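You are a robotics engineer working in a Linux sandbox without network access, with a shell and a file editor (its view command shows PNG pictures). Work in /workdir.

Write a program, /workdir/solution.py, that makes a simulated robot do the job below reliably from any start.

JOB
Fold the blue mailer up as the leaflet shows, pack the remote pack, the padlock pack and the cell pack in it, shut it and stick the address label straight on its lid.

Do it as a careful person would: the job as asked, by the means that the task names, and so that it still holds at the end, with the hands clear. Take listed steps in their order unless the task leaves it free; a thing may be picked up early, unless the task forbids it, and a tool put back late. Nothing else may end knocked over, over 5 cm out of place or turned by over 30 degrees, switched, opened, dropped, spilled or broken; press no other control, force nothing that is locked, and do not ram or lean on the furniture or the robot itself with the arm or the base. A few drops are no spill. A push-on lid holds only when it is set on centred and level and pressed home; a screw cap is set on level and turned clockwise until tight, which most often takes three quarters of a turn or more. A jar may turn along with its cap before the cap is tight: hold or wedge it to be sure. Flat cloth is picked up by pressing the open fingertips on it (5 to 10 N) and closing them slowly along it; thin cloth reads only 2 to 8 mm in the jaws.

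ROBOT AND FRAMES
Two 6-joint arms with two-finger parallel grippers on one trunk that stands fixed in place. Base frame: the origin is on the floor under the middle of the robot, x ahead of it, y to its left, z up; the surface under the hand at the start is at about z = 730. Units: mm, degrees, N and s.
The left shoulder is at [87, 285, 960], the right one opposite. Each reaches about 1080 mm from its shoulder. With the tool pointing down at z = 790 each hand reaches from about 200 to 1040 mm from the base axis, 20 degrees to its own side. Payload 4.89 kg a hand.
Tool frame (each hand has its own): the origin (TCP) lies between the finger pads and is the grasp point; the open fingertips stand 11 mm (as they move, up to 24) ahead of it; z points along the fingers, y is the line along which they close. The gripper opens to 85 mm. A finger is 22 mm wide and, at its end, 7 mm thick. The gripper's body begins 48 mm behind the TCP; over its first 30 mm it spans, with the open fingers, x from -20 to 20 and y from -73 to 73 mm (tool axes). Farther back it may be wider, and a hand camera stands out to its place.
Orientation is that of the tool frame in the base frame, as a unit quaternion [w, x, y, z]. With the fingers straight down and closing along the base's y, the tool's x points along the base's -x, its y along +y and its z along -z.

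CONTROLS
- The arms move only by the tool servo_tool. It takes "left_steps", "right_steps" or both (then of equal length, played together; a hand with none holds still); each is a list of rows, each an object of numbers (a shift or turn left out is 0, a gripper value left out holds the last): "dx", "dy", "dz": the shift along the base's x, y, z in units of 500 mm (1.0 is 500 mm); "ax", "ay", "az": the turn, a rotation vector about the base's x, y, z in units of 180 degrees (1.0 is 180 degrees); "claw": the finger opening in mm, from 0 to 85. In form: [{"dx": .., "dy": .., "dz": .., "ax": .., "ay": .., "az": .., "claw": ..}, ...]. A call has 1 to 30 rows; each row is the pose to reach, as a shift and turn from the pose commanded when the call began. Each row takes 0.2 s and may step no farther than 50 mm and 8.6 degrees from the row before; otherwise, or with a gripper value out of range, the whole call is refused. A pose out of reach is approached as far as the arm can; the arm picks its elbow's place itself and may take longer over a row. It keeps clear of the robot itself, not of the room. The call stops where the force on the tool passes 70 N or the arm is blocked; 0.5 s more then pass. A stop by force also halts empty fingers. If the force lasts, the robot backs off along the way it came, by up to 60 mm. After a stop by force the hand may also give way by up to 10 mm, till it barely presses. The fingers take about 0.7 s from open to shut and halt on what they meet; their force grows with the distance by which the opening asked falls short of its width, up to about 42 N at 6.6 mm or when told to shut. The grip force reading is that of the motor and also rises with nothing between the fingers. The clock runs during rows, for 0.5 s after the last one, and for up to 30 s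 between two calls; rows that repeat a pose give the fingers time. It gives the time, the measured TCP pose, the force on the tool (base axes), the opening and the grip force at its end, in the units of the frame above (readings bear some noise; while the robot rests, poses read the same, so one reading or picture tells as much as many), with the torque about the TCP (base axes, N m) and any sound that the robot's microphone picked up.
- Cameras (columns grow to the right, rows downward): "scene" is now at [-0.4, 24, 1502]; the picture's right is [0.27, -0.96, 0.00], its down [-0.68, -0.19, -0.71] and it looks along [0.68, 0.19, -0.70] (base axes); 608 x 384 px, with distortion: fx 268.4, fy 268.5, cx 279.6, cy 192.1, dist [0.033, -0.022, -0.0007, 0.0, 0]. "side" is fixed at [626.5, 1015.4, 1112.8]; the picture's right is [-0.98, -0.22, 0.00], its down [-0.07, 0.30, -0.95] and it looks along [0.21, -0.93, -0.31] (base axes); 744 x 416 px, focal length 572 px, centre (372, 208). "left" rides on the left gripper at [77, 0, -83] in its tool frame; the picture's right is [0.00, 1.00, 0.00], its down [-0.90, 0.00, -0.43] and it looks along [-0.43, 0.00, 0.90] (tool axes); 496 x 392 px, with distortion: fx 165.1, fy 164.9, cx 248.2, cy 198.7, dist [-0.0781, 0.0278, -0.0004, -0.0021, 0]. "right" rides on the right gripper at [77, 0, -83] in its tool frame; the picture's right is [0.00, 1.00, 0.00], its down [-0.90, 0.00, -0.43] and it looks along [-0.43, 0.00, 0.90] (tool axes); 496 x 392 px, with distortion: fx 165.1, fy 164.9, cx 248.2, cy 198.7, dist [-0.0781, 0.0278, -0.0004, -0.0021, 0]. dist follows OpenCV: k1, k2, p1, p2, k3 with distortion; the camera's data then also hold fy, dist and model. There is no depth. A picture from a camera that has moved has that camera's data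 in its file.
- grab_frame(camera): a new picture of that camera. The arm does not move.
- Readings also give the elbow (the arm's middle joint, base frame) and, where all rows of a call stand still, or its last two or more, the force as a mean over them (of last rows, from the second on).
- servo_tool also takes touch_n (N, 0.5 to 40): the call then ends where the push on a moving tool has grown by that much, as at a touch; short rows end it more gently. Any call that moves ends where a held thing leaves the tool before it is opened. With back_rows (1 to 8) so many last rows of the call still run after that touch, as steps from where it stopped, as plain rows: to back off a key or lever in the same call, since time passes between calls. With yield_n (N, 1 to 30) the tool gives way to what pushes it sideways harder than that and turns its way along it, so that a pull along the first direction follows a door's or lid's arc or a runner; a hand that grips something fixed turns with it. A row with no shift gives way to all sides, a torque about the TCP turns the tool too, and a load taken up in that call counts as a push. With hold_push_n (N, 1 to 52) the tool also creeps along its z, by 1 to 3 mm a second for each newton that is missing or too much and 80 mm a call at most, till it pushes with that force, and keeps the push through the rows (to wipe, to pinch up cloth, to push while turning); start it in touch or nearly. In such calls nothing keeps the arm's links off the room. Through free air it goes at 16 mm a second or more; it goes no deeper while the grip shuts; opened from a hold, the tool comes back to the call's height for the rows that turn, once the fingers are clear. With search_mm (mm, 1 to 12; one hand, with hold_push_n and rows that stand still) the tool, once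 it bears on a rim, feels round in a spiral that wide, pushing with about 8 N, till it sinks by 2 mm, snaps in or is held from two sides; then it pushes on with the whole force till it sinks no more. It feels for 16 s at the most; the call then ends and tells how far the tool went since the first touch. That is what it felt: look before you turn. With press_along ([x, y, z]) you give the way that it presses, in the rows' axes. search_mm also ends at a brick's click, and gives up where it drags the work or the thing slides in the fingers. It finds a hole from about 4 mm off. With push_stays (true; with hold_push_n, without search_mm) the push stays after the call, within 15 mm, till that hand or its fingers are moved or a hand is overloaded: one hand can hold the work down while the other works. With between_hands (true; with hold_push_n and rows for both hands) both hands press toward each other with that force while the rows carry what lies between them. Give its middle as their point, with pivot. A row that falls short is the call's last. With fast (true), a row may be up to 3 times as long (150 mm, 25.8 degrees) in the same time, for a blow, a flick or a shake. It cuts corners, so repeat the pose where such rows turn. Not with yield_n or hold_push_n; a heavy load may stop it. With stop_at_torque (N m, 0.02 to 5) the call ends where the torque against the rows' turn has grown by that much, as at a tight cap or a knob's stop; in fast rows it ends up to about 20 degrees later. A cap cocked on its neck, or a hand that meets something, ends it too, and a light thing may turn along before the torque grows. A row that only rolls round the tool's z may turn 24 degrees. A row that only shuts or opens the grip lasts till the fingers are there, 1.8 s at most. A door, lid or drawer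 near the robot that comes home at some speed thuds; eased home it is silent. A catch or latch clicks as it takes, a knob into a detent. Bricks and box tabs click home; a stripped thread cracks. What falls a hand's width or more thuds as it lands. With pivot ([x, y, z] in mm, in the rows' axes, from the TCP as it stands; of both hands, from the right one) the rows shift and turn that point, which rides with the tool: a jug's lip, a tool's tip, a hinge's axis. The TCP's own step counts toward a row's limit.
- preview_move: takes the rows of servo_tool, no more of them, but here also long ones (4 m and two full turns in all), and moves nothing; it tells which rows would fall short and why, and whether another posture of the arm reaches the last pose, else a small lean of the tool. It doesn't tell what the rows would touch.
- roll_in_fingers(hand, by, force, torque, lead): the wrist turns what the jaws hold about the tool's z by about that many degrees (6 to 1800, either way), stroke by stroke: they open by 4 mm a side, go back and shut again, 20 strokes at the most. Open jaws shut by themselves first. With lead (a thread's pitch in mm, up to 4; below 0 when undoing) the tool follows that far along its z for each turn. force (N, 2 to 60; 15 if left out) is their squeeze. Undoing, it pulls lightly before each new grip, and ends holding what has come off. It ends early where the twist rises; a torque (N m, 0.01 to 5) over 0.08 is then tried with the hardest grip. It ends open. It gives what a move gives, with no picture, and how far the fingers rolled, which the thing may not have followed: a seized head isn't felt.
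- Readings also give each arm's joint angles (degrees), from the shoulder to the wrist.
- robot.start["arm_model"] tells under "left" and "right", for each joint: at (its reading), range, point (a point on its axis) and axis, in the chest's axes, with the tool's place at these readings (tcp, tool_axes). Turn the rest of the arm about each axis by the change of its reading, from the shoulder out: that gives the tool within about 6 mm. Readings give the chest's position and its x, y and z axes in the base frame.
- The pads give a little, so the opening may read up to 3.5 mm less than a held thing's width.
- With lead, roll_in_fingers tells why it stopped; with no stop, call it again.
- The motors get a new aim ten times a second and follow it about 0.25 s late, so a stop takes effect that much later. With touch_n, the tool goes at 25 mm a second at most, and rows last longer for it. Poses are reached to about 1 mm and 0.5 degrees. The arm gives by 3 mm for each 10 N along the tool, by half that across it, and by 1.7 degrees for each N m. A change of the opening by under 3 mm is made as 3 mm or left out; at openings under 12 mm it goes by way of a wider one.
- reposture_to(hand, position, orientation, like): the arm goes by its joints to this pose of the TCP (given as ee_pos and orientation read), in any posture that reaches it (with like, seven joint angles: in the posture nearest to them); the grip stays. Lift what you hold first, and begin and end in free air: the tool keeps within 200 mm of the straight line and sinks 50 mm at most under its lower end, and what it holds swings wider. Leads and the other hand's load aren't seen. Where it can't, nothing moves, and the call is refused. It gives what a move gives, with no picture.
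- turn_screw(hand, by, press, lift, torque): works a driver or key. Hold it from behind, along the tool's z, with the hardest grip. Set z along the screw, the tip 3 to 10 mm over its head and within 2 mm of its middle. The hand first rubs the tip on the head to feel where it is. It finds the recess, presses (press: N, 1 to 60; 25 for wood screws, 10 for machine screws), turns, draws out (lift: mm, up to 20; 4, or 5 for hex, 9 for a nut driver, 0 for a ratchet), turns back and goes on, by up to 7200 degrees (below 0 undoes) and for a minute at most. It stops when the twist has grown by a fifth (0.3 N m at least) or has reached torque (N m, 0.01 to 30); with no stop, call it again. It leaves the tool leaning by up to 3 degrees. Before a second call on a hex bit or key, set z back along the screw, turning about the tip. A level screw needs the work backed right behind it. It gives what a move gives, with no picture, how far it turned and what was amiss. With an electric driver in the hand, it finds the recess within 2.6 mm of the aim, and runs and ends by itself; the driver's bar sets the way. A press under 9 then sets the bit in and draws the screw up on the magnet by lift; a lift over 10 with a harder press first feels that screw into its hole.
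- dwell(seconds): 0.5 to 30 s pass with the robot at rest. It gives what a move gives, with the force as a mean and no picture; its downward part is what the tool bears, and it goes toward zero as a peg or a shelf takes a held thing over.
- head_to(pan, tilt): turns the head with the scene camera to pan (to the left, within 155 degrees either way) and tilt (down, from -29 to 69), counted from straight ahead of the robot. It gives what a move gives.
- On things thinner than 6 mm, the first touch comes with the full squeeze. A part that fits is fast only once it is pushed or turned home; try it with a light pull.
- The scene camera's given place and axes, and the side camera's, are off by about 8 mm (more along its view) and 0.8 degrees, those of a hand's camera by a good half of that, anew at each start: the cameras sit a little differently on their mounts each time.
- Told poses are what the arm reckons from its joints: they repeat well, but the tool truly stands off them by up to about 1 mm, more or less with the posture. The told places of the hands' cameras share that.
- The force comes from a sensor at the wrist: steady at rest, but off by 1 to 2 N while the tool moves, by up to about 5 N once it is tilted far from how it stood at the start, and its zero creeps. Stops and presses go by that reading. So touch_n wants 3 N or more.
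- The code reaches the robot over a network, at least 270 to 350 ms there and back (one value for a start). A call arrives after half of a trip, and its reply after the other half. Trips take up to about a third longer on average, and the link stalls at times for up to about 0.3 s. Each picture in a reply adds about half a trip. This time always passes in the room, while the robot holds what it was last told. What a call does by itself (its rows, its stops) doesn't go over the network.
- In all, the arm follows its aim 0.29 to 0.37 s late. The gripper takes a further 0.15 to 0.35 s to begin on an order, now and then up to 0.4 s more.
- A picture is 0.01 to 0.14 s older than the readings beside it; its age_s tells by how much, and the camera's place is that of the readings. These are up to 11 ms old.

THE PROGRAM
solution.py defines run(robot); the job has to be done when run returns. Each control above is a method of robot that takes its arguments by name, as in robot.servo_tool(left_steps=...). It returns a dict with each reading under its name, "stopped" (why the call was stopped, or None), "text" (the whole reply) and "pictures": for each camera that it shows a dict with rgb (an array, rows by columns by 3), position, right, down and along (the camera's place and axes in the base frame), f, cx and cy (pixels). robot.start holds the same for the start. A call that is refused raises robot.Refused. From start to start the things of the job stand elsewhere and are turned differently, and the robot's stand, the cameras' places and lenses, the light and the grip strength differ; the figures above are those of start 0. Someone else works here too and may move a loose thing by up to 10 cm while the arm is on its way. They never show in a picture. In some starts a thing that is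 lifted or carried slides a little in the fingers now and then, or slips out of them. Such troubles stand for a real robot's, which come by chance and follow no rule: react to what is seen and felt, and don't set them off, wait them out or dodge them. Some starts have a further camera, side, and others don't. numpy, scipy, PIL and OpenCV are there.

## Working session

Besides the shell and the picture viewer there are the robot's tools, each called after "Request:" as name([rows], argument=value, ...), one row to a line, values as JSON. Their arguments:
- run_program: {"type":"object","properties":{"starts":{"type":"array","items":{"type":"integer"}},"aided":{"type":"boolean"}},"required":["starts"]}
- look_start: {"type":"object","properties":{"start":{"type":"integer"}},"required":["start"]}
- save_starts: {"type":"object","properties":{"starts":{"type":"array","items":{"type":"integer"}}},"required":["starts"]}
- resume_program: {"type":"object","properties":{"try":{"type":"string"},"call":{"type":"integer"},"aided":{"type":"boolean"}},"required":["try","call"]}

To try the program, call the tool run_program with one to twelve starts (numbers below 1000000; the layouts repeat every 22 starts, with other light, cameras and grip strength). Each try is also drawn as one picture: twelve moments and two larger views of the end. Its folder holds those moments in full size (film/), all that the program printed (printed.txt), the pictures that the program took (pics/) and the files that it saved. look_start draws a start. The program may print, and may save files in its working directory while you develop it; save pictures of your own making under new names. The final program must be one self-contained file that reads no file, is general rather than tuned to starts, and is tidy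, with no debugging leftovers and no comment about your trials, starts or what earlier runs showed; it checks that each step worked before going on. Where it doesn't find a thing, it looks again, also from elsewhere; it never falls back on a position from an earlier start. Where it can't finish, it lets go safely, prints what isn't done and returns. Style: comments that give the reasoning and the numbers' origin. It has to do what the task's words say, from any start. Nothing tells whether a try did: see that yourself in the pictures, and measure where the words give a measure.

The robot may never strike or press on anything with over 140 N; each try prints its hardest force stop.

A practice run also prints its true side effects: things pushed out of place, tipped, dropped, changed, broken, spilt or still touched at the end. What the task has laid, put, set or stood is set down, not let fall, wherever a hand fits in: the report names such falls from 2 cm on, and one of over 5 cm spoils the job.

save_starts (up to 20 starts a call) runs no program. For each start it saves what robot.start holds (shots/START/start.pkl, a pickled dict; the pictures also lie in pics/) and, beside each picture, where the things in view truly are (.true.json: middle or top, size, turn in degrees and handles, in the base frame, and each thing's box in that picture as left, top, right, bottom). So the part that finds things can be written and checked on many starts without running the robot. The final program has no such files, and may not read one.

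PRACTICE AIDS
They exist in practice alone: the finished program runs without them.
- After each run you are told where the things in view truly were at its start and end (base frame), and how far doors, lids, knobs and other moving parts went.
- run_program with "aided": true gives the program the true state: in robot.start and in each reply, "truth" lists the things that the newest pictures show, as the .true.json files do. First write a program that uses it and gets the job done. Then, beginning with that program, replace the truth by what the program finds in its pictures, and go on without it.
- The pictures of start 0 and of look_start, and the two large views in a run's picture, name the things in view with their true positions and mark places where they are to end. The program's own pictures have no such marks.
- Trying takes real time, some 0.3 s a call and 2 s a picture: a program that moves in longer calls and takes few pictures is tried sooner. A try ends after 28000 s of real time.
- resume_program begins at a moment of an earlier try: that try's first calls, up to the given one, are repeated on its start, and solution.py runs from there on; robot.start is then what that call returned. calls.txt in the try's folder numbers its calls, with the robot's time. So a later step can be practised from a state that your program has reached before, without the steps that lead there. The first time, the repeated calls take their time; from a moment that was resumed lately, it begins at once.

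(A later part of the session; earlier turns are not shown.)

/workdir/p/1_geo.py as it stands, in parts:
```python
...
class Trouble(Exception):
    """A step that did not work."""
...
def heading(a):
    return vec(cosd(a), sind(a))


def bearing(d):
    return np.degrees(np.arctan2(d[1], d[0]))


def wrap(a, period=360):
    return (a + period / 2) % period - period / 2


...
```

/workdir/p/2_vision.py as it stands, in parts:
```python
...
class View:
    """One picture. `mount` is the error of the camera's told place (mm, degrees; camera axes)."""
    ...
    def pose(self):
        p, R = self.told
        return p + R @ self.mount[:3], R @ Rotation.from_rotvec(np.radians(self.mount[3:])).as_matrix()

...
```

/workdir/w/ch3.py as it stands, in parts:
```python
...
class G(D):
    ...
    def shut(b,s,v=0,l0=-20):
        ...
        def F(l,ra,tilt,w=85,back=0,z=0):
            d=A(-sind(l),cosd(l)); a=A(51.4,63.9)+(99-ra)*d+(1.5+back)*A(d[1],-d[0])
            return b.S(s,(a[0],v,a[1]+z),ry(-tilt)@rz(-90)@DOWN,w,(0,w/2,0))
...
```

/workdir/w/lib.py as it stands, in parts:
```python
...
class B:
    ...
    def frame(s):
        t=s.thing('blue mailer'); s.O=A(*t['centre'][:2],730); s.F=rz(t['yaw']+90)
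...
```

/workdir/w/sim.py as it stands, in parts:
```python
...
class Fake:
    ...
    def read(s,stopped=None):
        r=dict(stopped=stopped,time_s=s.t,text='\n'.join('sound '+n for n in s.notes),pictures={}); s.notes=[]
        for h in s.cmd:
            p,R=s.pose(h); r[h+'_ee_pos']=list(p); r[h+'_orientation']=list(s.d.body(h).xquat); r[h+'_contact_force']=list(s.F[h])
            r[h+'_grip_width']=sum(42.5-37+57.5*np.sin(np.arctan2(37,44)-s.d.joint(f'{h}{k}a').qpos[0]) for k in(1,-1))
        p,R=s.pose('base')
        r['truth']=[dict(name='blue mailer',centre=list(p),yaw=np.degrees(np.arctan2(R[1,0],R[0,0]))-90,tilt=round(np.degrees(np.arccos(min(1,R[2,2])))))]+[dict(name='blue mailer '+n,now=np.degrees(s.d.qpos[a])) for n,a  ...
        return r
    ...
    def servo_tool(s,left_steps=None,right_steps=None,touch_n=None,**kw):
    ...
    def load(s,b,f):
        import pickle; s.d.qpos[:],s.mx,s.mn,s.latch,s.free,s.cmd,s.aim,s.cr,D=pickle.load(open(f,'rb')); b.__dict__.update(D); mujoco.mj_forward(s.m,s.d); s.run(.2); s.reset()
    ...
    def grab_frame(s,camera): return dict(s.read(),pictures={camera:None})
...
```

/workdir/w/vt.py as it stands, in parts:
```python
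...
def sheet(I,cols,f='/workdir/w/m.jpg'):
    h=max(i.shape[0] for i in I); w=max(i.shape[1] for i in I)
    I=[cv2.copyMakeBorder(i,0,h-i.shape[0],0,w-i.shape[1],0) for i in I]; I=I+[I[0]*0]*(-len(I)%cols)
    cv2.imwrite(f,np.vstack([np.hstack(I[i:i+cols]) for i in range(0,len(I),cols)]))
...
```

View /workdir/w/m.jpg

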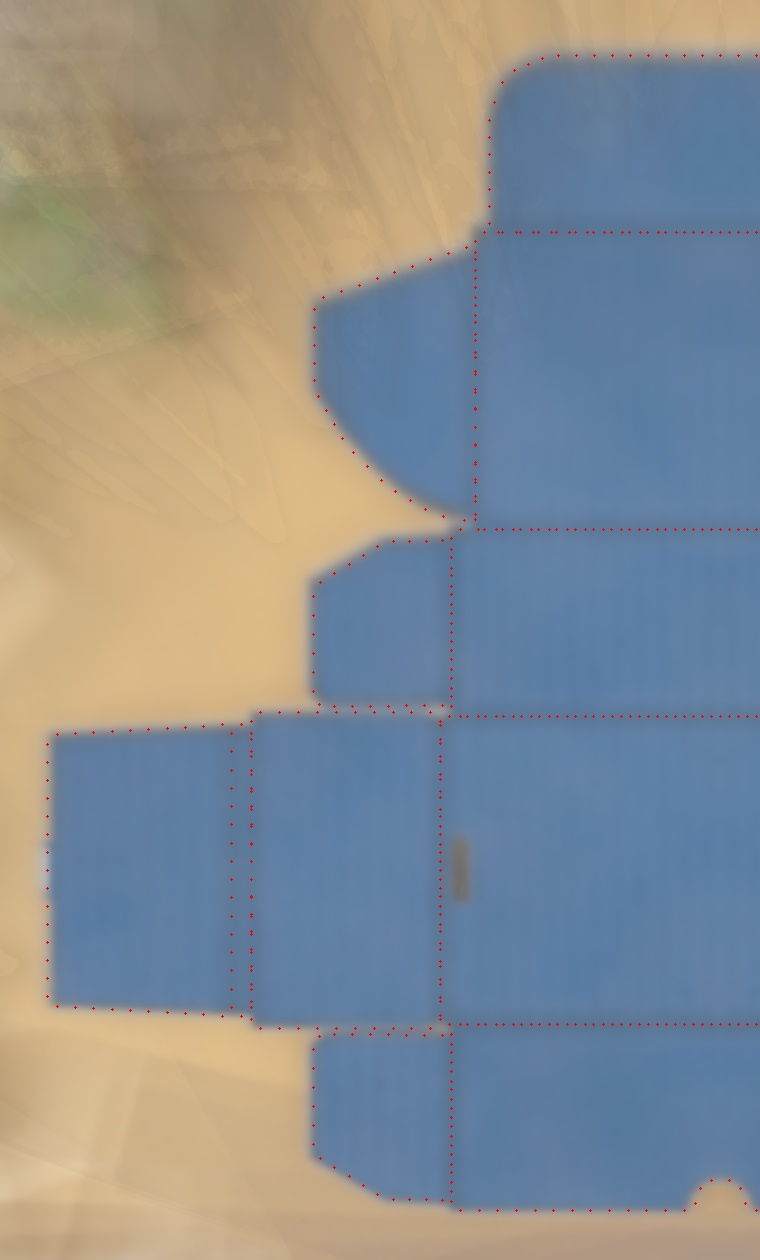

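```bash
cd /workdir; cat > p/3_motion.py <<'E'


# ---------------------------------------------------------------- moving

def tip_ahead(opening):
    """How far the fingertips' ends stand ahead of the TCP: they swing on a 57.5 mm link, from 11 mm when
    open to 24 mm when shut."""
    return np.sqrt(57.5 ** 2 - (opening / 2 - 5.5) ** 2) - 33


class Frame:
    """A thing's frame. Moves are written for a left side; with side=RIGHT they come out mirrored."""

    def __init__(self, state=None, side=LEFT):
        state = state or dict(x=0, y=0, yaw=0)
        self.R, self.p = rz(state['yaw']), vec(state['x'], state['y'], TABLE)
        self.flip = np.eye(3) if side == LEFT else MIRROR

    def tip(self, place, R, opening, at=(0, 0, 0)):
        """The pose (TCP, orientation, opening) that puts the point `at` at this place; `at` counts in
        tool axes from the middle between the fingertips' ends."""
        R = self.R @ self.flip @ R @ self.flip
        at = self.flip @ vec(*at) + vec(0, 0, tip_ahead(opening))
        return self.p + self.R @ self.flip @ vec(*place) - R @ at, R, opening

    def local(self, point):
        return self.flip @ self.R.T @ (point - self.p)


ROOM = Frame()      # base axes, with heights counted from the table


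def lean_and_turn(R):
    """An orientation as a lean from straight down and a turn about the fingers. Going evenly in these
    keeps the hand from sagging between two poses and its last joint from winding up."""
    axis = np.cross((0, 0, -1), R[:, 2])
    lean = axis / max(np.linalg.norm(axis), 1e-9) * np.arctan2(np.linalg.norm(axis), -R[2, 2])
    rest = Rotation.from_rotvec(-lean).as_matrix() @ R @ DOWN
    return np.r_[lean[:2], np.arctan2(rest[1, 0], rest[0, 0])]


def orientation(e):
    return Rotation.from_rotvec((e[0], e[1], 0)).as_matrix() @ rz(np.degrees(e[2])) @ DOWN


def angle_between(Ra, Rb):
    return np.degrees(np.arccos(np.clip((np.trace(Ra @ Rb.T) - 1) / 2, -1, 1)))


def between(a, b, n):
    """n poses that lead from pose a to pose b."""
    ea, eb = lean_and_turn(a[1]), lean_and_turn(b[1])
    return [(a[0] + (b[0] - a[0]) * f, orientation(ea + (eb - ea) * f), b[2]) for f in np.arange(1, n + 1) / n]


def rows_needed(a, b, step, turn):
    way = [a] + between(a, b, 8)
    angle = 8 * max(angle_between(p[1], q[1]) for p, q in zip(way, way[1:]))
    return int(max(1, np.ceil(np.linalg.norm(b[0] - a[0]) / step), np.ceil(angle / turn)))


def as_row(pose, origin):
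    shift = (pose[0] - origin[0]) / 500
    turn = Rotation.from_matrix(pose[1] @ origin[1].T).as_rotvec() / np.pi
    return dict(zip(('dx', 'dy', 'dz', 'ax', 'ay', 'az', 'claw'), map(float, (*shift, *turn, pose[2]))))


class Arms:
    """The two hands, moved through absolute poses."""

    def __init__(self, robot):
        self.robot, self.reply, self.clicks = robot, robot.start, 0
        self.aim = {hand: (*self.measured(hand), float(np.clip(self.width(hand), 0, 85))) for hand in NAME}
        self.mounts = {'left': np.zeros(6), 'right': np.zeros(6), 'scene': np.zeros(6)}

    def measured(self, hand):
        w, x, y, z = self.reply[NAME[hand] + '_orientation']
        return vec(*self.reply[NAME[hand] + '_ee_pos']), Rotation.from_quat([x, y, z, w]).as_matrix()

    def width(self, hand):
        return self.reply[NAME[hand] + '_grip_width']

    def force(self, hand):
        return vec(*self.reply[NAME[hand] + '_contact_force'])

    def tip(self, hand):
        p, R = self.measured(hand)
        return p + R[:, 2] * tip_ahead(np.clip(self.width(hand), 0, 85))

    def note(self, reply):
        self.reply = reply
        self.clicks += 'click' in reply['text']

    def resync(self, hands):
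        for hand in hands:
            self.aim[hand] = (*self.measured(hand), self.aim[hand][2])

    def move(self, hand, way, other=None, step=45, turn=8, wait=0, **options):
        """Lead a hand through a pose or a list of poses, and the other hand with it if given. A row lasts
        0.2 s and goes at most `step` mm and `turn` degrees; the last pose is held for `wait` more rows.
        Returns whether an asked-for touch ended the move."""
        ways = {h: [w] if isinstance(w, tuple) else list(w) for h, w in ((hand, way), (-hand, other)) if w}
        rows = {h: [self.aim[h]] for h in ways}
        for k in range(max(map(len, ways.values()))):
            goal = {h: w[min(k, len(w) - 1)] for h, w in ways.items()}
            n = max(rows_needed(rows[h][-1], goal[h], step, turn) for h in ways)
            for h in ways:
                rows[h] += between(rows[h][-1], goal[h], n)
        rows = {h: r[1:] + r[-1:] * wait for h, r in rows.items()}
        while rows[hand]:
            steps = {NAME[h] + '_steps': [as_row(pose, self.aim[h]) for pose in r[:30]] for h, r in rows.items()}
            self.note(self.robot.servo_tool(**steps, **options))
            done, stopped = len(rows[hand][:30]), self.reply['stopped']
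            if stopped:
                done = min(done, int((re.findall(r'row (\d+)', stopped) or [done])[0]))
            for h in rows:
                self.aim[h] = rows[h][done - 1]
            if 'out of reach' in self.reply['text']:
                self.resync(NAME if stopped else rows)
                raise Trouble(f'the {NAME[hand]} hand could not reach a pose')
            if 'hold_push_n' in options:
                self.resync(rows)
            if not stopped:
                rows = {h: r[done:] for h, r in rows.items()}
                continue
            self.resync(NAME)       # a stop puts both hands' aims where they stand
            if 'touch_n' in options:
                return True
            if 'left the tool' not in stopped:
                raise Trouble(stopped)
            # Board that bends away between the jaws also counts as having left them; the steps judge that
            # by the opening and by eye. So go on, from where the hands are.
            rows = {h: between(self.aim[h], r[done - 1], 2) + r[done:] for h, r in rows.items()}
        return False

    def grip(self, hand, opening, wait=2):
        """Change only the opening."""
        self.move(hand, (*self.aim[hand][:2], opening), wait=wait)

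    def dwell(self, seconds):
        self.note(self.robot.dwell(seconds=seconds))

    def view(self, hand):
        camera = NAME.get(hand, 'scene')
        return View(camera, self.robot.grab_frame(camera=camera)['pictures'][camera], self.mounts[camera])
E
cat > w/survey.py <<'E'
import glob
for f in sorted(glob.glob('/workdir/p/[123]*.py')): exec(open(f).read())
def run(robot):
    import pickle
    a=Arms(robot); T={}
    def upd(r):
        for t in r.get('truth',[]): T[t['name']]=t
    upd(robot.start); V=[]
    def shot(h,tag):
        r=robot.grab_frame(camera=NAME[h]); upd(r); V.append((tag,NAME[h],r['pictures'][NAME[h]]))
    m=T['blue mailer']; F=Frame(dict(x=m['centre'][0],y=m['centre'][1],yaw=0))
    try:
        a.move(RIGHT,ROOM.tip((600,-250,260),DOWN,85))
        for yaw,h in((-70,230),(0,160),(70,230)):
            a.move(LEFT,F.tip((*(heading(yaw)*45+(30,0)),h),rz(yaw)@DOWN,85)); shot(LEFT,'cal')
        a.move(LEFT,ROOM.tip((780,450,260),ry(-15)@DOWN,85)); shot(LEFT,'label0')
        L=T['address label']; G=Frame(dict(x=L['centre'][0],y=L['centre'][1],yaw=L['yaw']+90))
        a.move(LEFT,G.tip((-30,0,140),ry(-20)@DOWN,85)); shot(LEFT,'label1')
        a.move(LEFT,ROOM.tip((650,480,260),DOWN,85))
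        for x,y,yaw,h in((760,40,70,220),(780,20,0,200),(760,40,-70,220)):
            a.move(RIGHT,ROOM.tip((x,y,h),rx(12)@rz(yaw)@DOWN,85)); shot(RIGHT,'cal')
        a.move(RIGHT,ROOM.tip((900,-20,220),ry(-15)@rx(10)@DOWN,85)); shot(RIGHT,'far')
        out=open('log.txt','a')
        for nm in('remote pack','padlock pack','cell pack'):
            t=T[nm]; c=t['centre']; yaw=wrap(t['yaw']+90,180); print(nm,c,t['size'],t['yaw'],file=out)
            G=Frame(dict(x=c[0],y=c[1],yaw=yaw))
            r=robot.preview_move(right_steps=[as_row(G.tip((0,0,z),DOWN,60),a.aim[RIGHT]) for z in(80,7)]); print({k:v for k,v in r.items() if k!='pictures'},file=out)
            d=vec(c[0]-60,c[1]+420); tilt=np.clip((np.linalg.norm(d)-860)/3.5,0,50); b=bearing(d)
            R=rz(b)@ry(-tilt)@DOWN
            p=vec(c[0],c[1],10)-R[:,2]*80
            a.move(RIGHT,[ROOM.tip((p[0],p[1],190),R,85),ROOM.tip(p,R,85)]); shot(RIGHT,nm); a.move(RIGHT,ROOM.tip((p[0],p[1],190),R,85))
    except Trouble as e: print(e)
    pickle.dump((V,T),open('views.pk','wb'))
E
cp w/survey.py solution.py; cat w/last
```

```text
#!/bin/bash
ls -d /workdir/runs/* | sort | tail -${1:-1} | head -1
```

Request:
run_program(starts=[3,7,11,14,17,19,21,10], aided=true)

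```text
start 3: the program ran to its end; ended at 50 s after 32 calls; force stops 0; side effects: none; picture: runs/030_start3/film.png
truly, at the start (base frame, mm): blue mailer middle [752.0, 160.0, 731.0], turned -103.0 degrees; remote pack middle [691.0, -87.0, 739.0], turned -99.0 degrees; blue mailer inside top [756.0, 160.0, 733.0], turned -103.0 degrees; padlock pack middle [924.0, -86.0, 738.0], turned 93.0 degrees; cell pack middle [839.0, -70.0, 738.0], turned 85.0 degrees; address label middle [914.0, 462.0, 806.0], turned -98.0 degrees; blue mailer left front ear middle [698.0, 288.0, 731.0], turned to -0.0 degrees (shut 90.0, open 0.0); green lead middle [727.0, -170.0, 734.0]; black lead middle [726.0, -275.0, 734.0]; blue mailer left inner wall middle [796.0, 349.0, 731.0], turned to -0.0 degrees (shut 90.0, open 0.0); blue mailer left wall top middle [788.0, 316.0, 731.0], turned to -0.0 degrees (shut 90.0, open 0.0); blue mailer left outer wall middle [780.0, 282.0, 731.0], turned to -0.0 degrees (shut 90.0, open 0.0); blue mailer front wall middle [672.0, 179.0, 731.0], turned to 0.0 degrees (shut 90.0, open 0.0); white lead middle [726.0, -380.0, 734.0]; blue mailer right inner wall middle [709.0, -28.0, 731.0], turned to -0.0 degrees (shut 90.0, open 0.0); green plug middle [828.0, -196.0, 737.0], turned -90.0 degrees
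truly, at the end (base frame, mm): blue mailer middle [752.0, 160.0, 731.0], turned -103.0 degrees; remote pack middle [691.0, -87.0, 739.0], turned -99.0 degrees; blue mailer inside top [756.0, 160.0, 733.0], turned -103.0 degrees; padlock pack middle [924.0, -86.0, 738.0], turned 93.0 degrees; cell pack middle [839.0, -70.0, 738.0], turned 85.0 degrees; address label middle [914.0, 462.0, 806.0], turned -98.0 degrees; green plug middle [828.0, -144.0, 737.0], turned -90.0 degrees; blue mailer right lid wing middle [889.0, 21.0, 731.0], turned to 0.0 degrees (shut 90.0, open 0.0); blue mailer right back ear middle [806.0, 32.0, 731.0], turned to 0.0 degrees (shut 90.0, open 0.0); green plug middle [828.0, -196.0, 737.0], turned -90.0 degrees; blue mailer right inner wall middle [709.0, -28.0, 731.0], turned to -0.0 degrees (shut 90.0, open 0.0); blue mailer right wall top middle [716.0, 5.0, 731.0], turned to -0.0 degrees (shut 90.0, open 0.0); green lead middle [727.0, -170.0, 734.0]; blue mailer right outer wall middle [724.0, 39.0, 731.0], turned to -0.0 degrees (shut 90.0, open 0.0); black plug middle [818.0, -249.0, 737.0], turned -90.0 degrees; blue mailer lid middle [913.0, 123.0, 731.0], turned to -0.0 degrees (shut 90.0, open 0.0)
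truly, parts that move: blue mailer left front ear turns from 90 (shut) to 0 (open) degrees: -0 at the start, -0 to -0 on the way, -0 at the end; blue mailer left inner wall turns from 90 (shut) to 0 (open) degrees: -0 at the start, -0 to -0 on the way, -0 at the end; blue mailer left wall top turns from 90 (shut) to 0 (open) degrees: -0 at the start, -0 to -0 on the way, -0 at the end; blue mailer left outer wall turns from 90 (shut) to 0 (open) degrees: -0 at the start, -0 to -0 on the way, -0 at the end; blue mailer front wall turns from 90 (shut) to 0 (open) degrees: 0 at the start, 0 to 0 on the way, 0 at the end; blue mailer right inner wall turns from 90 (shut) to 0 (open) degrees: -0 at the start, -0 to -0 on the way, -0 at the end; blue mailer back wall turns from 90 (shut) to 0 (open) degrees: -0 at the start, -0 to -0 on the way, -0 at the end; blue mailer right back ear turns from 90 (shut) to 0 (open) degrees: 0 at the start, 0 to 0 on the way, 0 at the end

start 7: the program ran to its end; ended at 49 s after 32 calls; force stops 0; side effects: none; picture: runs/030_start7/film.png
truly, at the start (base frame, mm): blue mailer middle [721.0, 291.0, 731.0], turned -92.0 degrees; remote pack middle [668.0, -15.0, 739.0], turned -164.0 degrees; blue mailer inside top [725.0, 291.0, 733.0], turned -92.0 degrees; padlock pack middle [784.0, -17.0, 738.0], turned 52.0 degrees; cell pack middle [911.0, 76.0, 738.0], turned -170.0 degrees; address label middle [931.0, 506.0, 806.0], turned -110.0 degrees; blue mailer left front ear middle [643.0, 407.0, 731.0], turned to -0.0 degrees (shut 90.0, open 0.0); blue mailer front wall middle [638.0, 294.0, 731.0], turned to 0.0 degrees (shut 90.0, open 0.0); blue mailer left outer wall middle [725.0, 416.0,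 731.0], turned to -0.0 degrees (shut 90.0, open 0.0); blue mailer left wall top middle [727.0, 451.0, 731.0], turned to -0.0 degrees (shut 90.0, open 0.0); blue mailer left inner wall middle [728.0, 484.0, 731.0], turned to -0.0 degrees (shut 90.0, open 0.0); green lead middle [727.0, -120.0, 734.0]; blue mailer right front ear middle [635.0, 182.0, 731.0], turned to -0.0 degrees (shut 90.0, open 0.0); black lead middle [727.0, -225.0, 734.0]; blue mailer left back ear middle [806.0, 400.0, 731.0], turned to 0.0 degrees (shut 90.0, open 0.0); blue mailer back wall middle [804.0, 288.0, 731.0], turned to -0.0 degrees (shut 90.0, open 0.0)
truly, at the end (base frame, mm): blue mailer middle [721.0, 291.0, 731.0], turned -92.0 degrees; remote pack middle [668.0, -15.0, 739.0], turned -164.0 degrees; blue mailer inside top [725.0, 291.0, 733.0], turned -92.0 degrees; padlock pack middle [784.0, -17.0, 738.0], turned 52.0 degrees; cell pack middle [911.0, 76.0, 738.0], turned -170.0 degrees; address label middle [931.0, 506.0, 806.0], turned -110.0 degrees; blue mailer right lid wing middle [881.0, 179.0, 731.0], turned to 0.0 degrees (shut 90.0, open 0.0); green plug middle [828.0, -94.0, 737.0], turned -90.0 degrees; blue mailer right back ear middle [798.0, 175.0, 731.0], turned to 0.0 degrees (shut 90.0, open 0.0); blue mailer right inner wall middle [713.0, 97.0, 731.0], turned to -0.0 degrees (shut 90.0, open 0.0); blue mailer right wall top middle [714.0, 131.0, 731.0], turned to -0.0 degrees (shut 90.0, open 0.0); blue mailer right outer wall middle [716.0, 166.0, 731.0], turned to -0.0 degrees (shut 90.0, open 0.0); green plug middle [828.0, -146.0, 737.0], turned -90.0 degrees; blue mailer left front ear middle [643.0, 407.0, 731.0], turned to -0.0 degrees (shut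 90.0, open 0.0); blue mailer left inner wall middle [728.0, 484.0, 731.0], turned to -0.0 degrees (shut 90.0, open 0.0); blue mailer left wall top middle [727.0, 451.0, 731.0], turned to -0.0 degrees (shut 90.0, open 0.0)
truly, parts that move: blue mailer left front ear turns from 90 (shut) to 0 (open) degrees: -0 at the start, -0 to -0 on the way, -0 at the end; blue mailer front wall turns from 90 (shut) to 0 (open) degrees: 0 at the start, 0 to 0 on the way, 0 at the end; blue mailer left outer wall turns from 90 (shut) to 0 (open) degrees: -0 at the start, -0 to -0 on the way, -0 at the end; blue mailer left wall top turns from 90 (shut) to 0 (open) degrees: -0 at the start, -0 to -0 on the way, -0 at the end; blue mailer left inner wall turns from 90 (shut) to 0 (open) degrees: -0 at the start, -0 to -0 on the way, -0 at the end; blue mailer right front ear turns from 90 (shut) to 0 (open) degrees: -0 at the start, -0 to -0 on the way, -0 at the end; blue mailer left back ear turns from 90 (shut) to 0 (open) degrees: 0 at the start, 0 to 0 on the way, 0 at the end; blue mailer back wall turns from 90 (shut) to 0 (open) degrees: -0 at the start, -0 to -0 on the way, -0 at the end

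start 11: the program ran to its end; ended at 51 s after 32 calls; force stops 0; side effects: none; picture: runs/030_start11/film.png
truly, at the start (base frame, mm): blue mailer middle [698.0, 237.0, 731.0], turned -77.0 degrees; remote pack middle [667.0, -30.0, 739.0], turned -154.0 degrees; blue mailer inside top [702.0, 238.0, 733.0], turned -77.0 degrees; padlock pack middle [791.0, -17.0, 738.0], turned 23.0 degrees; cell pack middle [919.0, 64.0, 738.0], turned 59.0 degrees; address label middle [901.0, 533.0, 806.0], turned -105.0 degrees; blue mailer left inner wall middle [656.0, 426.0, 731.0], turned to -0.0 degrees (shut 90.0, open 0.0); blue mailer left wall top middle [664.0, 393.0, 731.0], turned to -0.0 degrees (shut 90.0, open 0.0); blue mailer left outer wall middle [671.0, 359.0, 731.0], turned to -0.0 degrees (shut 90.0, open 0.0); blue mailer left front ear middle [594.0, 329.0, 731.0], turned to -0.0 degrees (shut 90.0, open 0.0); blue mailer left back ear middle [753.0, 365.0, 731.0], turned to 0.0 degrees (shut 90.0, open 0.0); green lead middle [727.0, -120.0, 734.0]; blue mailer right front ear middle [643.0, 110.0, 731.0], turned to -0.0 degrees (shut 90.0, open 0.0); blue mailer right inner wall middle [740.0, 48.0, 731.0], turned to -0.0 degrees (shut 90.0, open 0.0); blue mailer right wall top middle [733.0, 81.0, 731.0], turned to -0.0 degrees (shut 90.0, open 0.0); blue mailer front wall middle [618.0, 219.0, 731.0], turned to -0.0 degrees (shut 90.0, open 0.0)
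truly, at the end (base frame, mm): blue mailer middle [698.0, 237.0, 731.0], turned -77.0 degrees; remote pack middle [667.0, -30.0, 739.0], turned -154.0 degrees; blue mailer inside top [702.0, 238.0, 733.0], turned -77.0 degrees; padlock pack middle [791.0, -17.0, 738.0], turned 23.0 degrees; cell pack middle [919.0, 64.0, 738.0], turned 59.0 degrees; address label middle [901.0, 533.0, 806.0], turned -105.0 degrees; blue mailer right back ear middle [802.0, 145.0, 731.0], turned to 0.0 degrees (shut 90.0, open 0.0); blue mailer right inner wall middle [740.0, 48.0, 731.0], turned to -0.0 degrees (shut 90.0, open 0.0); green plug middle [828.0, -94.0, 737.0], turned -90.0 degrees; blue mailer right lid wing middle [882.0, 170.0, 731.0], turned to 0.0 degrees (shut 90.0, open 0.0); blue mailer right wall top middle [733.0, 81.0, 731.0], turned to -0.0 degrees (shut 90.0, open 0.0); blue mailer right outer wall middle [725.0, 115.0, 731.0], turned to -0.0 degrees (shut 90.0, open 0.0); green plug middle [828.0, -146.0, 737.0], turned -90.0 degrees; blue mailer left inner wall middle [656.0, 426.0, 731.0], turned to -0.0 degrees (shut 90.0, open 0.0); blue mailer left wall top middle [664.0, 393.0, 731.0], turned to -0.0 degrees (shut 90.0, open 0.0); green lead middle [727.0, -120.0, 734.0]
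truly, parts that move: blue mailer left inner wall turns from 90 (shut) to 0 (open) degrees: -0 at the start, -0 to -0 on the way, -0 at the end; blue mailer left wall top turns from 90 (shut) to 0 (open) degrees: -0 at the start, -0 to -0 on the way, -0 at the end; blue mailer left outer wall turns from 90 (shut) to 0 (open) degrees: -0 at the start, -0 to -0 on the way, -0 at the end; blue mailer left front ear turns from 90 (shut) to 0 (open) degrees: -0 at the start, -0 to -0 on the way, -0 at the end; blue mailer left back ear turns from 90 (shut) to 0 (open) degrees: 0 at the start, 0 to 0 on the way, 0 at the end; blue mailer right front ear turns from 90 (shut) to 0 (open) degrees: -0 at the start, -0 to -0 on the way, -0 at the end; blue mailer right inner wall turns from 90 (shut) to 0 (open) degrees: -0 at the start, -0 to -0 on the way, -0 at the end; blue mailer right wall top turns from 90 (shut) to 0 (open) degrees: -0 at the start, -0 to -0 on the way, -0 at the end

start 14: the program ran to its end; ended at 48 s after 32 calls; force stops 0; side effects: none; picture: runs/030_start14/film.png
truly, at the start (base frame, mm): blue mailer middle [731.0, 232.0, 731.0], turned -80.0 degrees; remote pack middle [713.0, -38.0, 739.0], turned -44.0 degrees; blue mailer inside top [735.0, 233.0, 733.0], turned -80.0 degrees; padlock pack middle [932.0, -4.0, 738.0], turned 21.0 degrees; cell pack middle [912.0, 75.0, 738.0], turned -178.0 degrees; address label middle [846.0, 529.0, 806.0], turned -96.0 degrees; blue mailer left inner wall middle [697.0, 423.0, 732.0], turned to -0.0 degrees (shut 90.0, open 0.0); blue mailer left wall top middle [703.0, 390.0, 732.0], turned to -0.0 degrees (shut 90.0, open 0.0); blue mailer left outer wall middle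 [709.0, 355.0, 731.0], turned to -0.0 degrees (shut 90.0, open 0.0); blue mailer left front ear middle [631.0, 329.0, 732.0], turned to -0.0 degrees (shut 90.0, open 0.0); blue mailer left back ear middle [791.0, 358.0, 731.0], turned to 0.0 degrees (shut 90.0, open 0.0); blue mailer front wall middle [649.0, 218.0, 732.0], turned to -0.0 degrees (shut 90.0, open 0.0); blue mailer left lid wing middle [874.0, 365.0, 731.0], turned to 0.0 degrees (shut 90.0, open 0.0); blue mailer back wall middle [813.0, 247.0, 731.0], turned to -0.0 degrees (shut 90.0, open 0.0); label feeder middle [907.0, 523.0, 767.0], turned -96.0 degrees; blue mailer lid middle [893.0, 261.0, 731.0], turned to -0.0 degrees (shut 90.0, open 0.0)
truly, at the end (base frame, mm): blue mailer middle [731.0, 232.0, 731.0], turned -80.0 degrees; remote pack middle [713.0, -38.0, 739.0], turned -44.0 degrees; blue mailer inside top [735.0, 233.0, 733.0], turned -80.0 degrees; padlock pack middle [932.0, -4.0, 738.0], turned 21.0 degrees; cell pack middle [912.0, 75.0, 738.0], turned -178.0 degrees; address label middle [846.0, 529.0, 806.0], turned -96.0 degrees; blue mailer right back ear middle [831.0, 136.0, 731.0], turned to 0.0 degrees (shut 90.0, open 0.0); blue mailer right inner wall middle [765.0, 42.0, 731.0], turned to -0.0 degrees (shut 90.0, open 0.0); blue mailer right wall top middle [759.0, 75.0, 731.0], turned to -0.0 degrees (shut 90.0, open 0.0); blue mailer right lid wing middle [911.0, 158.0, 731.0], turned to 0.0 degrees (shut 90.0, open 0.0); blue mailer right outer wall middle [753.0, 109.0, 731.0], turned to -0.0 degrees (shut 90.0, open 0.0); green plug middle [828.0, -94.0, 737.0], turned -90.0 degrees; green plug middle [828.0, -146.0, 737.0], turned -90.0 degrees; blue mailer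 left inner wall middle [697.0, 423.0, 732.0], turned to -0.0 degrees (shut 90.0, open 0.0); blue mailer right front ear middle [670.0, 107.0, 732.0], turned to 0.0 degrees (shut 90.0, open 0.0); blue mailer back wall middle [813.0, 247.0, 731.0], turned to -0.0 degrees (shut 90.0, open 0.0)
truly, parts that move: blue mailer left inner wall turns from 90 (shut) to 0 (open) degrees: -0 at the start, -0 to -0 on the way, -0 at the end; blue mailer left wall top turns from 90 (shut) to 0 (open) degrees: -0 at the start, -0 to -0 on the way, -0 at the end; blue mailer left outer wall turns from 90 (shut) to 0 (open) degrees: -0 at the start, -0 to -0 on the way, -0 at the end; blue mailer left front ear turns from 90 (shut) to 0 (open) degrees: -0 at the start, -0 to -0 on the way, -0 at the end; blue mailer left back ear turns from 90 (shut) to 0 (open) degrees: 0 at the start, 0 to 0 on the way, 0 at the end; blue mailer front wall turns from 90 (shut) to 0 (open) degrees: -0 at the start, -0 to -0 on the way, -0 at the end; blue mailer left lid wing turns from 90 (shut) to 0 (open) degrees: 0 at the start, 0 to 0 on the way, 0 at the end; blue mailer back wall turns from 90 (shut) to 0 (open) degrees: -0 at the start, -0 to -0 on the way, -0 at the end

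start 17: the program ran to its end; ended at 50 s after 32 calls; force stops 0; side effects: none; picture: runs/030_start17/film.png
truly, at the start (base frame, mm): blue mailer middle [799.0, 290.0, 731.0], turned -102.0 degrees; remote pack middle [695.0, 24.0, 739.0], turned 134.0 degrees; blue mailer inside top [803.0, 289.0, 733.0], turned -102.0 degrees; padlock pack middle [886.0, 45.0, 738.0], turned -35.0 degrees; cell pack middle [1047.0, 106.0, 738.0], turned 151.0 degrees; address label middle [915.0, 544.0, 806.0], turned -92.0 degrees; green lead middle [777.0, -70.0, 734.0]; black lead middle [777.0, -175.0, 734.0]; blue mailer right inner wall middle [758.0, 101.0, 731.0], turned to -0.0 degrees (shut 90.0, open 0.0); blue mailer right wall top middle [765.0, 134.0, 731.0], turned to -0.0 degrees (shut 90.0, open 0.0); white lead middle [776.0, -280.0, 734.0]; blue mailer right front ear middle [696.0, 197.0, 731.0], turned to -0.0 degrees (shut 90.0, open 0.0); green plug middle [878.0, -96.0, 737.0], turned -90.0 degrees; green plug middle [878.0, -44.0, 737.0], turned -90.0 degrees; blue mailer front wall middle [718.0, 307.0, 731.0], turned to 0.0 degrees (shut 90.0, open 0.0); black plug middle [868.0, -149.0, 737.0], turned -90.0 degrees
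truly, at the end (base frame, mm): blue mailer middle [799.0, 290.0, 731.0], turned -102.0 degrees; remote pack middle [695.0, 24.0, 739.0], turned 134.0 degrees; blue mailer inside top [803.0, 289.0, 733.0], turned -102.0 degrees; padlock pack middle [886.0, 45.0, 738.0], turned -35.0 degrees; cell pack middle [1047.0, 106.0, 738.0], turned 151.0 degrees; address label middle [915.0, 544.0, 806.0], turned -92.0 degrees; blue mailer right lid wing middle [938.0, 153.0, 731.0], turned to 0.0 degrees (shut 90.0, open 0.0); green plug middle [878.0, -44.0, 737.0], turned -90.0 degrees; blue mailer right back ear middle [855.0, 163.0, 731.0], turned to 0.0 degrees (shut 90.0, open 0.0); blue mailer tuck flap middle [1036.0, 240.0, 731.0], turned to -0.0 degrees (shut 90.0, open 0.0); blue mailer lid middle [960.0, 256.0, 731.0], turned to -0.0 degrees (shut 90.0, open 0.0); green plug middle [878.0, -96.0, 737.0], turned -90.0 degrees; blue mailer left front ear middle [742.0, 417.0, 731.0], turned to -0.0 degrees (shut 90.0, open 0.0); blue mailer back wall middle [880.0, 273.0, 731.0], turned to -0.0 degrees (shut 90.0, open 0.0); blue mailer right wall top middle [765.0, 134.0, 731.0], turned to -0.0 degrees (shut 90.0, open 0.0); blue mailer right inner wall middle [758.0, 101.0, 731.0], turned to -0.0 degrees (shut 90.0, open 0.0)
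truly, parts that move: blue mailer right inner wall turns from 90 (shut) to 0 (open) degrees: -0 at the start, -0 to -0 on the way, -0 at the end; blue mailer right wall top turns from 90 (shut) to 0 (open) degrees: -0 at the start, -0 to -0 on the way, -0 at the end; blue mailer right front ear turns from 90 (shut) to 0 (open) degrees: -0 at the start, -0 to -0 on the way, -0 at the end; blue mailer front wall turns from 90 (shut) to 0 (open) degrees: 0 at the start, 0 to 0 on the way, 0 at the end; blue mailer back wall turns from 90 (shut) to 0 (open) degrees: -0 at the start, -0 to -0 on the way, -0 at the end; blue mailer right back ear turns from 90 (shut) to 0 (open) degrees: 0 at the start, 0 to 0 on the way, 0 at the end; blue mailer right outer wall turns from 90 (shut) to 0 (open) degrees: -0 at the start, -0 to -0 on the way, -0 at the end; blue mailer lid turns from 90 (shut) to 0 (open) degrees: -0 at the start, -0 to -0 on the way, -0 at the end

start 19: the program ran to its end; ended at 49 s after 32 calls; force stops 0; side effects: none; picture: runs/030_start19/film.png
truly, at the start (base frame, mm): blue mailer middle [736.0, 186.0, 731.0], turned -87.0 degrees; remote pack middle [688.0, -94.0, 739.0], turned 90.0 degrees; blue mailer inside top [740.0, 186.0, 733.0], turned -87.0 degrees; padlock pack middle [653.0, 20.0, 738.0], turned -80.0 degrees; cell pack middle [940.0, -58.0, 738.0], turned 112.0 degrees; address label middle [858.0, 438.0, 806.0], turned -74.0 degrees; blue mailer left front ear middle [649.0, 294.0, 731.0], turned to -0.0 degrees (shut 90.0, open 0.0); blue mailer front wall middle [653.0, 182.0, 731.0], turned to 0.0 degrees (shut 90.0, open 0.0); blue mailer left wall top middle [728.0, 345.0, 731.0], turned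 to -0.0 degrees (shut 90.0, open 0.0); blue mailer left outer wall middle [730.0, 310.0, 731.0], turned to -0.0 degrees (shut 90.0, open 0.0); blue mailer left inner wall middle [727.0, 379.0, 731.0], turned to -0.0 degrees (shut 90.0, open 0.0); blue mailer right front ear middle [660.0, 69.0, 731.0], turned to -0.0 degrees (shut 90.0, open 0.0); green lead middle [727.0, -170.0, 734.0]; blue mailer right inner wall middle [746.0, -8.0, 731.0], turned to -0.0 degrees (shut 90.0, open 0.0); blue mailer right wall top middle [744.0, 26.0, 731.0], turned to -0.0 degrees (shut 90.0, open 0.0); blue mailer right outer wall middle [742.0, 61.0, 731.0], turned to 0.0 degrees (shut 90.0, open 0.0)
truly, at the end (base frame, mm): blue mailer middle [736.0, 186.0, 731.0], turned -87.0 degrees; remote pack middle [688.0, -94.0, 739.0], turned 90.0 degrees; blue mailer inside top [740.0, 186.0, 733.0], turned -87.0 degrees; padlock pack middle [653.0, 20.0, 738.0], turned -80.0 degrees; cell pack middle [940.0, -58.0, 738.0], turned 112.0 degrees; address label middle [858.0, 438.0, 806.0], turned -74.0 degrees; green plug middle [828.0, -144.0, 737.0], turned -90.0 degrees; green plug middle [828.0, -196.0, 737.0], turned -90.0 degrees; blue mailer right lid wing middle [905.0, 89.0, 731.0], turned to 0.0 degrees (shut 90.0, open 0.0); blue mailer right back ear middle [823.0, 77.0, 731.0], turned to 0.0 degrees (shut 90.0, open 0.0); blue mailer right inner wall middle [746.0, -8.0, 731.0], turned to -0.0 degrees (shut 90.0, open 0.0); blue mailer right wall top middle [744.0, 26.0, 731.0], turned to -0.0 degrees (shut 90.0, open 0.0); black plug middle [818.0, -249.0, 737.0], turned -90.0 degrees; green lead middle [727.0, -170.0, 734.0]; blue mailer right outer wall middle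 [742.0, 61.0, 731.0], turned to 0.0 degrees (shut 90.0, open 0.0); blue mailer left inner wall middle [727.0, 379.0, 731.0], turned to -0.0 degrees (shut 90.0, open 0.0)
truly, parts that move: blue mailer left front ear turns from 90 (shut) to 0 (open) degrees: -0 at the start, -0 to -0 on the way, -0 at the end; blue mailer front wall turns from 90 (shut) to 0 (open) degrees: 0 at the start, 0 to 0 on the way, 0 at the end; blue mailer left wall top turns from 90 (shut) to 0 (open) degrees: -0 at the start, -0 to -0 on the way, -0 at the end; blue mailer left outer wall turns from 90 (shut) to 0 (open) degrees: -0 at the start, -0 to -0 on the way, -0 at the end; blue mailer left inner wall turns from 90 (shut) to 0 (open) degrees: -0 at the start, -0 to -0 on the way, -0 at the end; blue mailer right front ear turns from 90 (shut) to 0 (open) degrees: -0 at the start, -0 to -0 on the way, -0 at the end; blue mailer right inner wall turns from 90 (shut) to 0 (open) degrees: -0 at the start, -0 to -0 on the way, -0 at the end; blue mailer right wall top turns from 90 (shut) to 0 (open) degrees: -0 at the start, -0 to -0 on the way, -0 at the end

start 21: the program ran to its end; ended at 50 s after 32 calls; force stops 0; side effects: none; picture: runs/030_start21/film.png
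truly, at the start (base frame, mm): blue mailer middle [820.0, 278.0, 731.0], turned -94.0 degrees; remote pack middle [927.0, 103.0, 739.0], turned -67.0 degrees; blue mailer inside top [824.0, 278.0, 733.0], turned -94.0 degrees; padlock pack middle [1030.0, 75.0, 738.0], turned -101.0 degrees; cell pack middle [707.0, 92.0, 738.0], turned -47.0 degrees; address label middle [987.0, 522.0, 806.0], turned -101.0 degrees; blue mailer left front ear middle [748.0, 397.0, 731.0], turned to -0.0 degrees (shut 90.0, open 0.0); blue mailer front wall middle [738.0, 285.0, 731.0], turned to 0.0 degrees (shut 90.0, open 0.0); blue mailer left outer wall middle [830.0, 403.0, 731.0], turned to -0.0 degrees (shut 90.0, open 0.0); blue mailer left wall top middle [833.0, 438.0, 731.0], turned to -0.0 degrees (shut 90.0, open 0.0); blue mailer left inner wall middle [835.0, 471.0, 731.0], turned to -0.0 degrees (shut 90.0, open 0.0); blue mailer right front ear middle [730.0, 172.0, 731.0], turned to -0.0 degrees (shut 90.0, open 0.0); green lead middle [777.0, -70.0, 734.0]; black lead middle [777.0, -175.0, 734.0]; blue mailer left back ear middle [910.0, 384.0, 731.0], turned to 0.0 degrees (shut 90.0, open 0.0); blue mailer right outer wall middle [810.0, 154.0, 731.0], turned to -0.0 degrees (shut 90.0, open 0.0)
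truly, at the end (base frame, mm): blue mailer middle [820.0, 278.0, 731.0], turned -94.0 degrees; remote pack middle [927.0, 103.0, 739.0], turned -67.0 degrees; blue mailer inside top [824.0, 278.0, 733.0], turned -94.0 degrees; padlock pack middle [1030.0, 75.0, 738.0], turned -101.0 degrees; cell pack middle [707.0, 92.0, 738.0], turned -47.0 degrees; address label middle [987.0, 522.0, 806.0], turned -101.0 degrees; blue mailer right front ear middle [730.0, 172.0, 731.0], turned to -0.0 degrees (shut 90.0, open 0.0); blue mailer right inner wall middle [805.0, 85.0, 731.0], turned to -0.0 degrees (shut 90.0, open 0.0); blue mailer right wall top middle [808.0, 119.0, 731.0], turned to -0.0 degrees (shut 90.0, open 0.0); blue mailer right outer wall middle [810.0, 154.0, 731.0], turned to -0.0 degrees (shut 90.0, open 0.0); green lead middle [777.0, -70.0, 734.0]; blue mailer front wall middle [738.0, 285.0, 731.0], turned to 0.0 degrees (shut 90.0, open 0.0); blue mailer right back ear middle [893.0, 160.0, 731.0], turned to 0.0 degrees (shut 90.0, open 0.0); green plug middle [878.0, -44.0, 737.0], turned -90.0 degrees; blue mailer left front ear middle [748.0, 397.0, 731.0], turned to -0.0 degrees (shut 90.0, open 0.0); green plug middle [878.0, -96.0, 737.0], turned -90.0 degrees
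truly, parts that move: blue mailer left front ear turns from 90 (shut) to 0 (open) degrees: -0 at the start, -0 to -0 on the way, -0 at the end; blue mailer front wall turns from 90 (shut) to 0 (open) degrees: 0 at the start, 0 to 0 on the way, 0 at the end; blue mailer left outer wall turns from 90 (shut) to 0 (open) degrees: -0 at the start, -0 to -0 on the way, -0 at the end; blue mailer left wall top turns from 90 (shut) to 0 (open) degrees: -0 at the start, -0 to -0 on the way, -0 at the end; blue mailer left inner wall turns from 90 (shut) to 0 (open) degrees: -0 at the start, -0 to -0 on the way, -0 at the end; blue mailer right front ear turns from 90 (shut) to 0 (open) degrees: -0 at the start, -0 to -0 on the way, -0 at the end; blue mailer left back ear turns from 90 (shut) to 0 (open) degrees: 0 at the start, 0 to 0 on the way, 0 at the end; blue mailer right outer wall turns from 90 (shut) to 0 (open) degrees: -0 at the start, -0 to -0 on the way, -0 at the end

start 10: the program ran to its end; ended at 48 s after 32 calls; force stops 0; side effects: none; picture: runs/030_start10/film.png
truly, at the start (base frame, mm): blue mailer middle [697.0, 234.0, 731.0], turned -107.0 degrees; remote pack middle [682.0, -34.0, 739.0], turned 48.0 degrees; blue mailer inside top [701.0, 233.0, 733.0], turned -107.0 degrees; padlock pack middle [900.0, 20.0, 738.0], turned 167.0 degrees; cell pack middle [1001.0, -31.0, 738.0], turned 122.0 degrees; address label middle [835.0, 485.0, 806.0], turned -87.0 degrees; blue mailer right inner wall middle [642.0, 49.0, 731.0], turned to -0.0 degrees (shut 90.0, open 0.0); green lead middle [727.0, -120.0, 734.0]; blue mailer right wall top middle [651.0, 81.0, 731.0], turned to -0.0 degrees (shut 90.0, open 0.0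); blue mailer left front ear middle [651.0, 365.0, 731.0], turned to -0.0 degrees (shut 90.0, open 0.0); blue mailer left inner wall middle [752.0, 420.0, 731.0], turned to -0.0 degrees (shut 90.0, open 0.0); blue mailer left wall top middle [742.0, 388.0, 731.0], turned to -0.0 degrees (shut 90.0, open 0.0); blue mailer right outer wall middle [661.0, 114.0, 731.0], turned to -0.0 degrees (shut 90.0, open 0.0); blue mailer left outer wall middle [733.0, 354.0, 731.0], turned to -0.0 degrees (shut 90.0, open 0.0); black lead middle [727.0, -225.0, 734.0]; blue mailer right front ear middle [587.0, 150.0, 731.0], turned to -0.0 degrees (shut 90.0, open 0.0)
truly, at the end (base frame, mm): blue mailer middle [697.0, 234.0, 731.0], turned -107.0 degrees; remote pack middle [682.0, -34.0, 739.0], turned 48.0 degrees; blue mailer inside top [701.0, 233.0, 733.0], turned -107.0 degrees; padlock pack middle [900.0, 20.0, 738.0], turned 167.0 degrees; cell pack middle [1001.0, -31.0, 738.0], turned 122.0 degrees; address label middle [835.0, 485.0, 806.0], turned -87.0 degrees; green plug middle [828.0, -94.0, 737.0], turned -90.0 degrees; green plug middle [828.0, -146.0, 737.0], turned -90.0 degrees; black plug middle [818.0, -199.0, 737.0], turned -90.0 degrees; blue mailer right lid wing middle [825.0, 87.0, 731.0], turned to 0.0 degrees (shut 90.0, open 0.0); blue mailer left front ear middle [651.0, 365.0, 731.0], turned to -0.0 degrees (shut 90.0, open 0.0); blue mailer left inner wall middle [752.0, 420.0, 731.0], turned to -0.0 degrees (shut 90.0, open 0.0); blue mailer tuck flap middle [929.0, 165.0, 731.0], turned to -0.0 degrees (shut 90.0, open 0.0); green lead middle [727.0, -120.0, 734.0]; black plug middle [818.0, -251.0, 737.0], turned -90.0 degrees; blue mailer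 left wall top middle [742.0, 388.0, 731.0], turned to -0.0 degrees (shut 90.0, open 0.0)
truly, parts that move: blue mailer right inner wall turns from 90 (shut) to 0 (open) degrees: -0 at the start, -0 to -0 on the way, -0 at the end; blue mailer right wall top turns from 90 (shut) to 0 (open) degrees: -0 at the start, -0 to -0 on the way, -0 at the end; blue mailer left front ear turns from 90 (shut) to 0 (open) degrees: -0 at the start, -0 to -0 on the way, -0 at the end; blue mailer left inner wall turns from 90 (shut) to 0 (open) degrees: -0 at the start, -0 to -0 on the way, -0 at the end; blue mailer left wall top turns from 90 (shut) to 0 (open) degrees: -0 at the start, -0 to -0 on the way, -0 at the end; blue mailer right outer wall turns from 90 (shut) to 0 (open) degrees: -0 at the start, -0 to -0 on the way, -0 at the end; blue mailer left outer wall turns from 90 (shut) to 0 (open) degrees: -0 at the start, -0 to -0 on the way, -0 at the end; blue mailer right front ear turns from 90 (shut) to 0 (open) degrees: -0 at the start, -0 to -0 on the way, -0 at the end
```

```bash
cd /workdir
head -c 1200 runs/030_start17/log.txt; echo; tail -c 900 runs/030_start17/log.txt; cat runs/030*/printed.txt | head
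cat >> w/vt.py <<'E'
import pickle
def survey(n):
    V,T=pickle.load(open(f'/workdir/runs/030_start{n}/views.pk','rb')); M={'left':np.zeros(6),'right':np.zeros(6)}
    return [(t,View(c,p,M[c])) for t,c,p in V],T,M
SV=(3,7,10,11,14,17,19,21)
E
python - <<'E'
exec(open('/workdir/w/vt.py').read())
I=[]
for n in (3,7,11,14):
    V,T,M=survey(n)
    for k in (4,6,9,10,11): I.append(cv2.resize(np.uint8(V[k][1].rgb)[:320,:,::-1],None,fx=.8,fy=.8))
sheet(I,5)
E
```

```text
remote pack [695.0, 24.0, 739.0] [46.0, 76.0, 18.0] 134.0
{'stopped': None, 'text': 'every row is in reach', 'every row is in reach': '', 'truth': [{'name': 'blue mailer', 'centre': [799.0, 290.0, 731.0], 'size': [186.0, 103.0, 3.0], 'yaw': -102.0, 'tilt': 0, 'foot_top_z': [730.0, 733.0]}, {'name': 'remote pack', 'centre': [695.0, 24.0, 739.0], 'size': [46.0, 76.0, 18.0], 'yaw': 134.0, 'tilt': 0, 'foot_top_z': [730.0, 748.0]}, {'name': 'blue mailer inside', 'top': [803.0, 289.0, 733.0], 'size': [142.0, 76.0], 'yaw': -102.0}, {'name': 'padlock pack', 'centre': [886.0, 45.0, 738.0], 'size': [40.0, 58.0, 17.0], 'yaw': -35.0, 'tilt': 0, 'foot_top_z': [730.0, 747.0]}, {'name': 'cell pack', 'centre': [1047.0, 106.0, 738.0], 'size': [36.0, 54.0, 16.0], 'yaw': 151.0, 'tilt': 0, 'foot_top_z': [730.0, 746.0]}, {'name': 'address label', 'centre': [915.0, 544.0, 806.0], 'size': [89.0, 44.0, 0.0], 'yaw': -92.0, 'tilt': 0, 'foot_top_z': [805.0, 806.0]}, {'name': 'green plug', 'centre': [878.0, -44.0, 737.0], 'size': [17.0, 15.0, 72.0], 'yaw': -90.0, 'tilt': 90, 'foot_top_z': [730.0, 745.0]}, {'name': 'green plug', 'centre': [878.0, -96.0, 737.0], 'size': [17.0, 15.0, 72.0], 'yaw': -90.0, 'tilt':
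es': 'turns', 'axis': [-0.98, 0.21, 0.0], 'pivot': [766.0, 137.0, 731.0], 'now': -0.0, 'shut_open': [90.0, 0.0]}, {'name': 'blue mailer right lid wing', 'centre': [938.0, 153.0, 731.0], 'handles': [[942.0, 129.0, 731.0]], 'moves': 'turns', 'axis': [-0.98, 0.21, 0.0], 'pivot': [941.0, 176.0, 731.0], 'now': 0.0, 'shut_open': [90.0, 0.0]}, {'name': 'blue mailer right outer wall', 'centre': [773.0, 168.0, 731.0], 'moves': 'turns', 'axis': [-0.98, 0.21, 0.0], 'pivot': [779.0, 199.0, 731.0], 'now': -0.0, 'shut_open': [90.0, 0.0]}, {'name': 'black plug', 'centre': [868.0, -149.0, 737.0], 'size': [17.0, 15.0, 52.0], 'yaw': -90.0, 'tilt': 90, 'foot_top_z': [730.0, 745.0]}, {'name': 'blue mailer left front ear', 'centre': [742.0, 417.0, 731.0], 'handles': [[750.0, 433.0, 731.0]], 'moves': 'turns', 'axis': [0.98, -0.21, 0.0], 'pivot': [736.0, 395.0, 731.0], 'now': -0.0, 'shut_open': [90.0, 0.0]}]}
```

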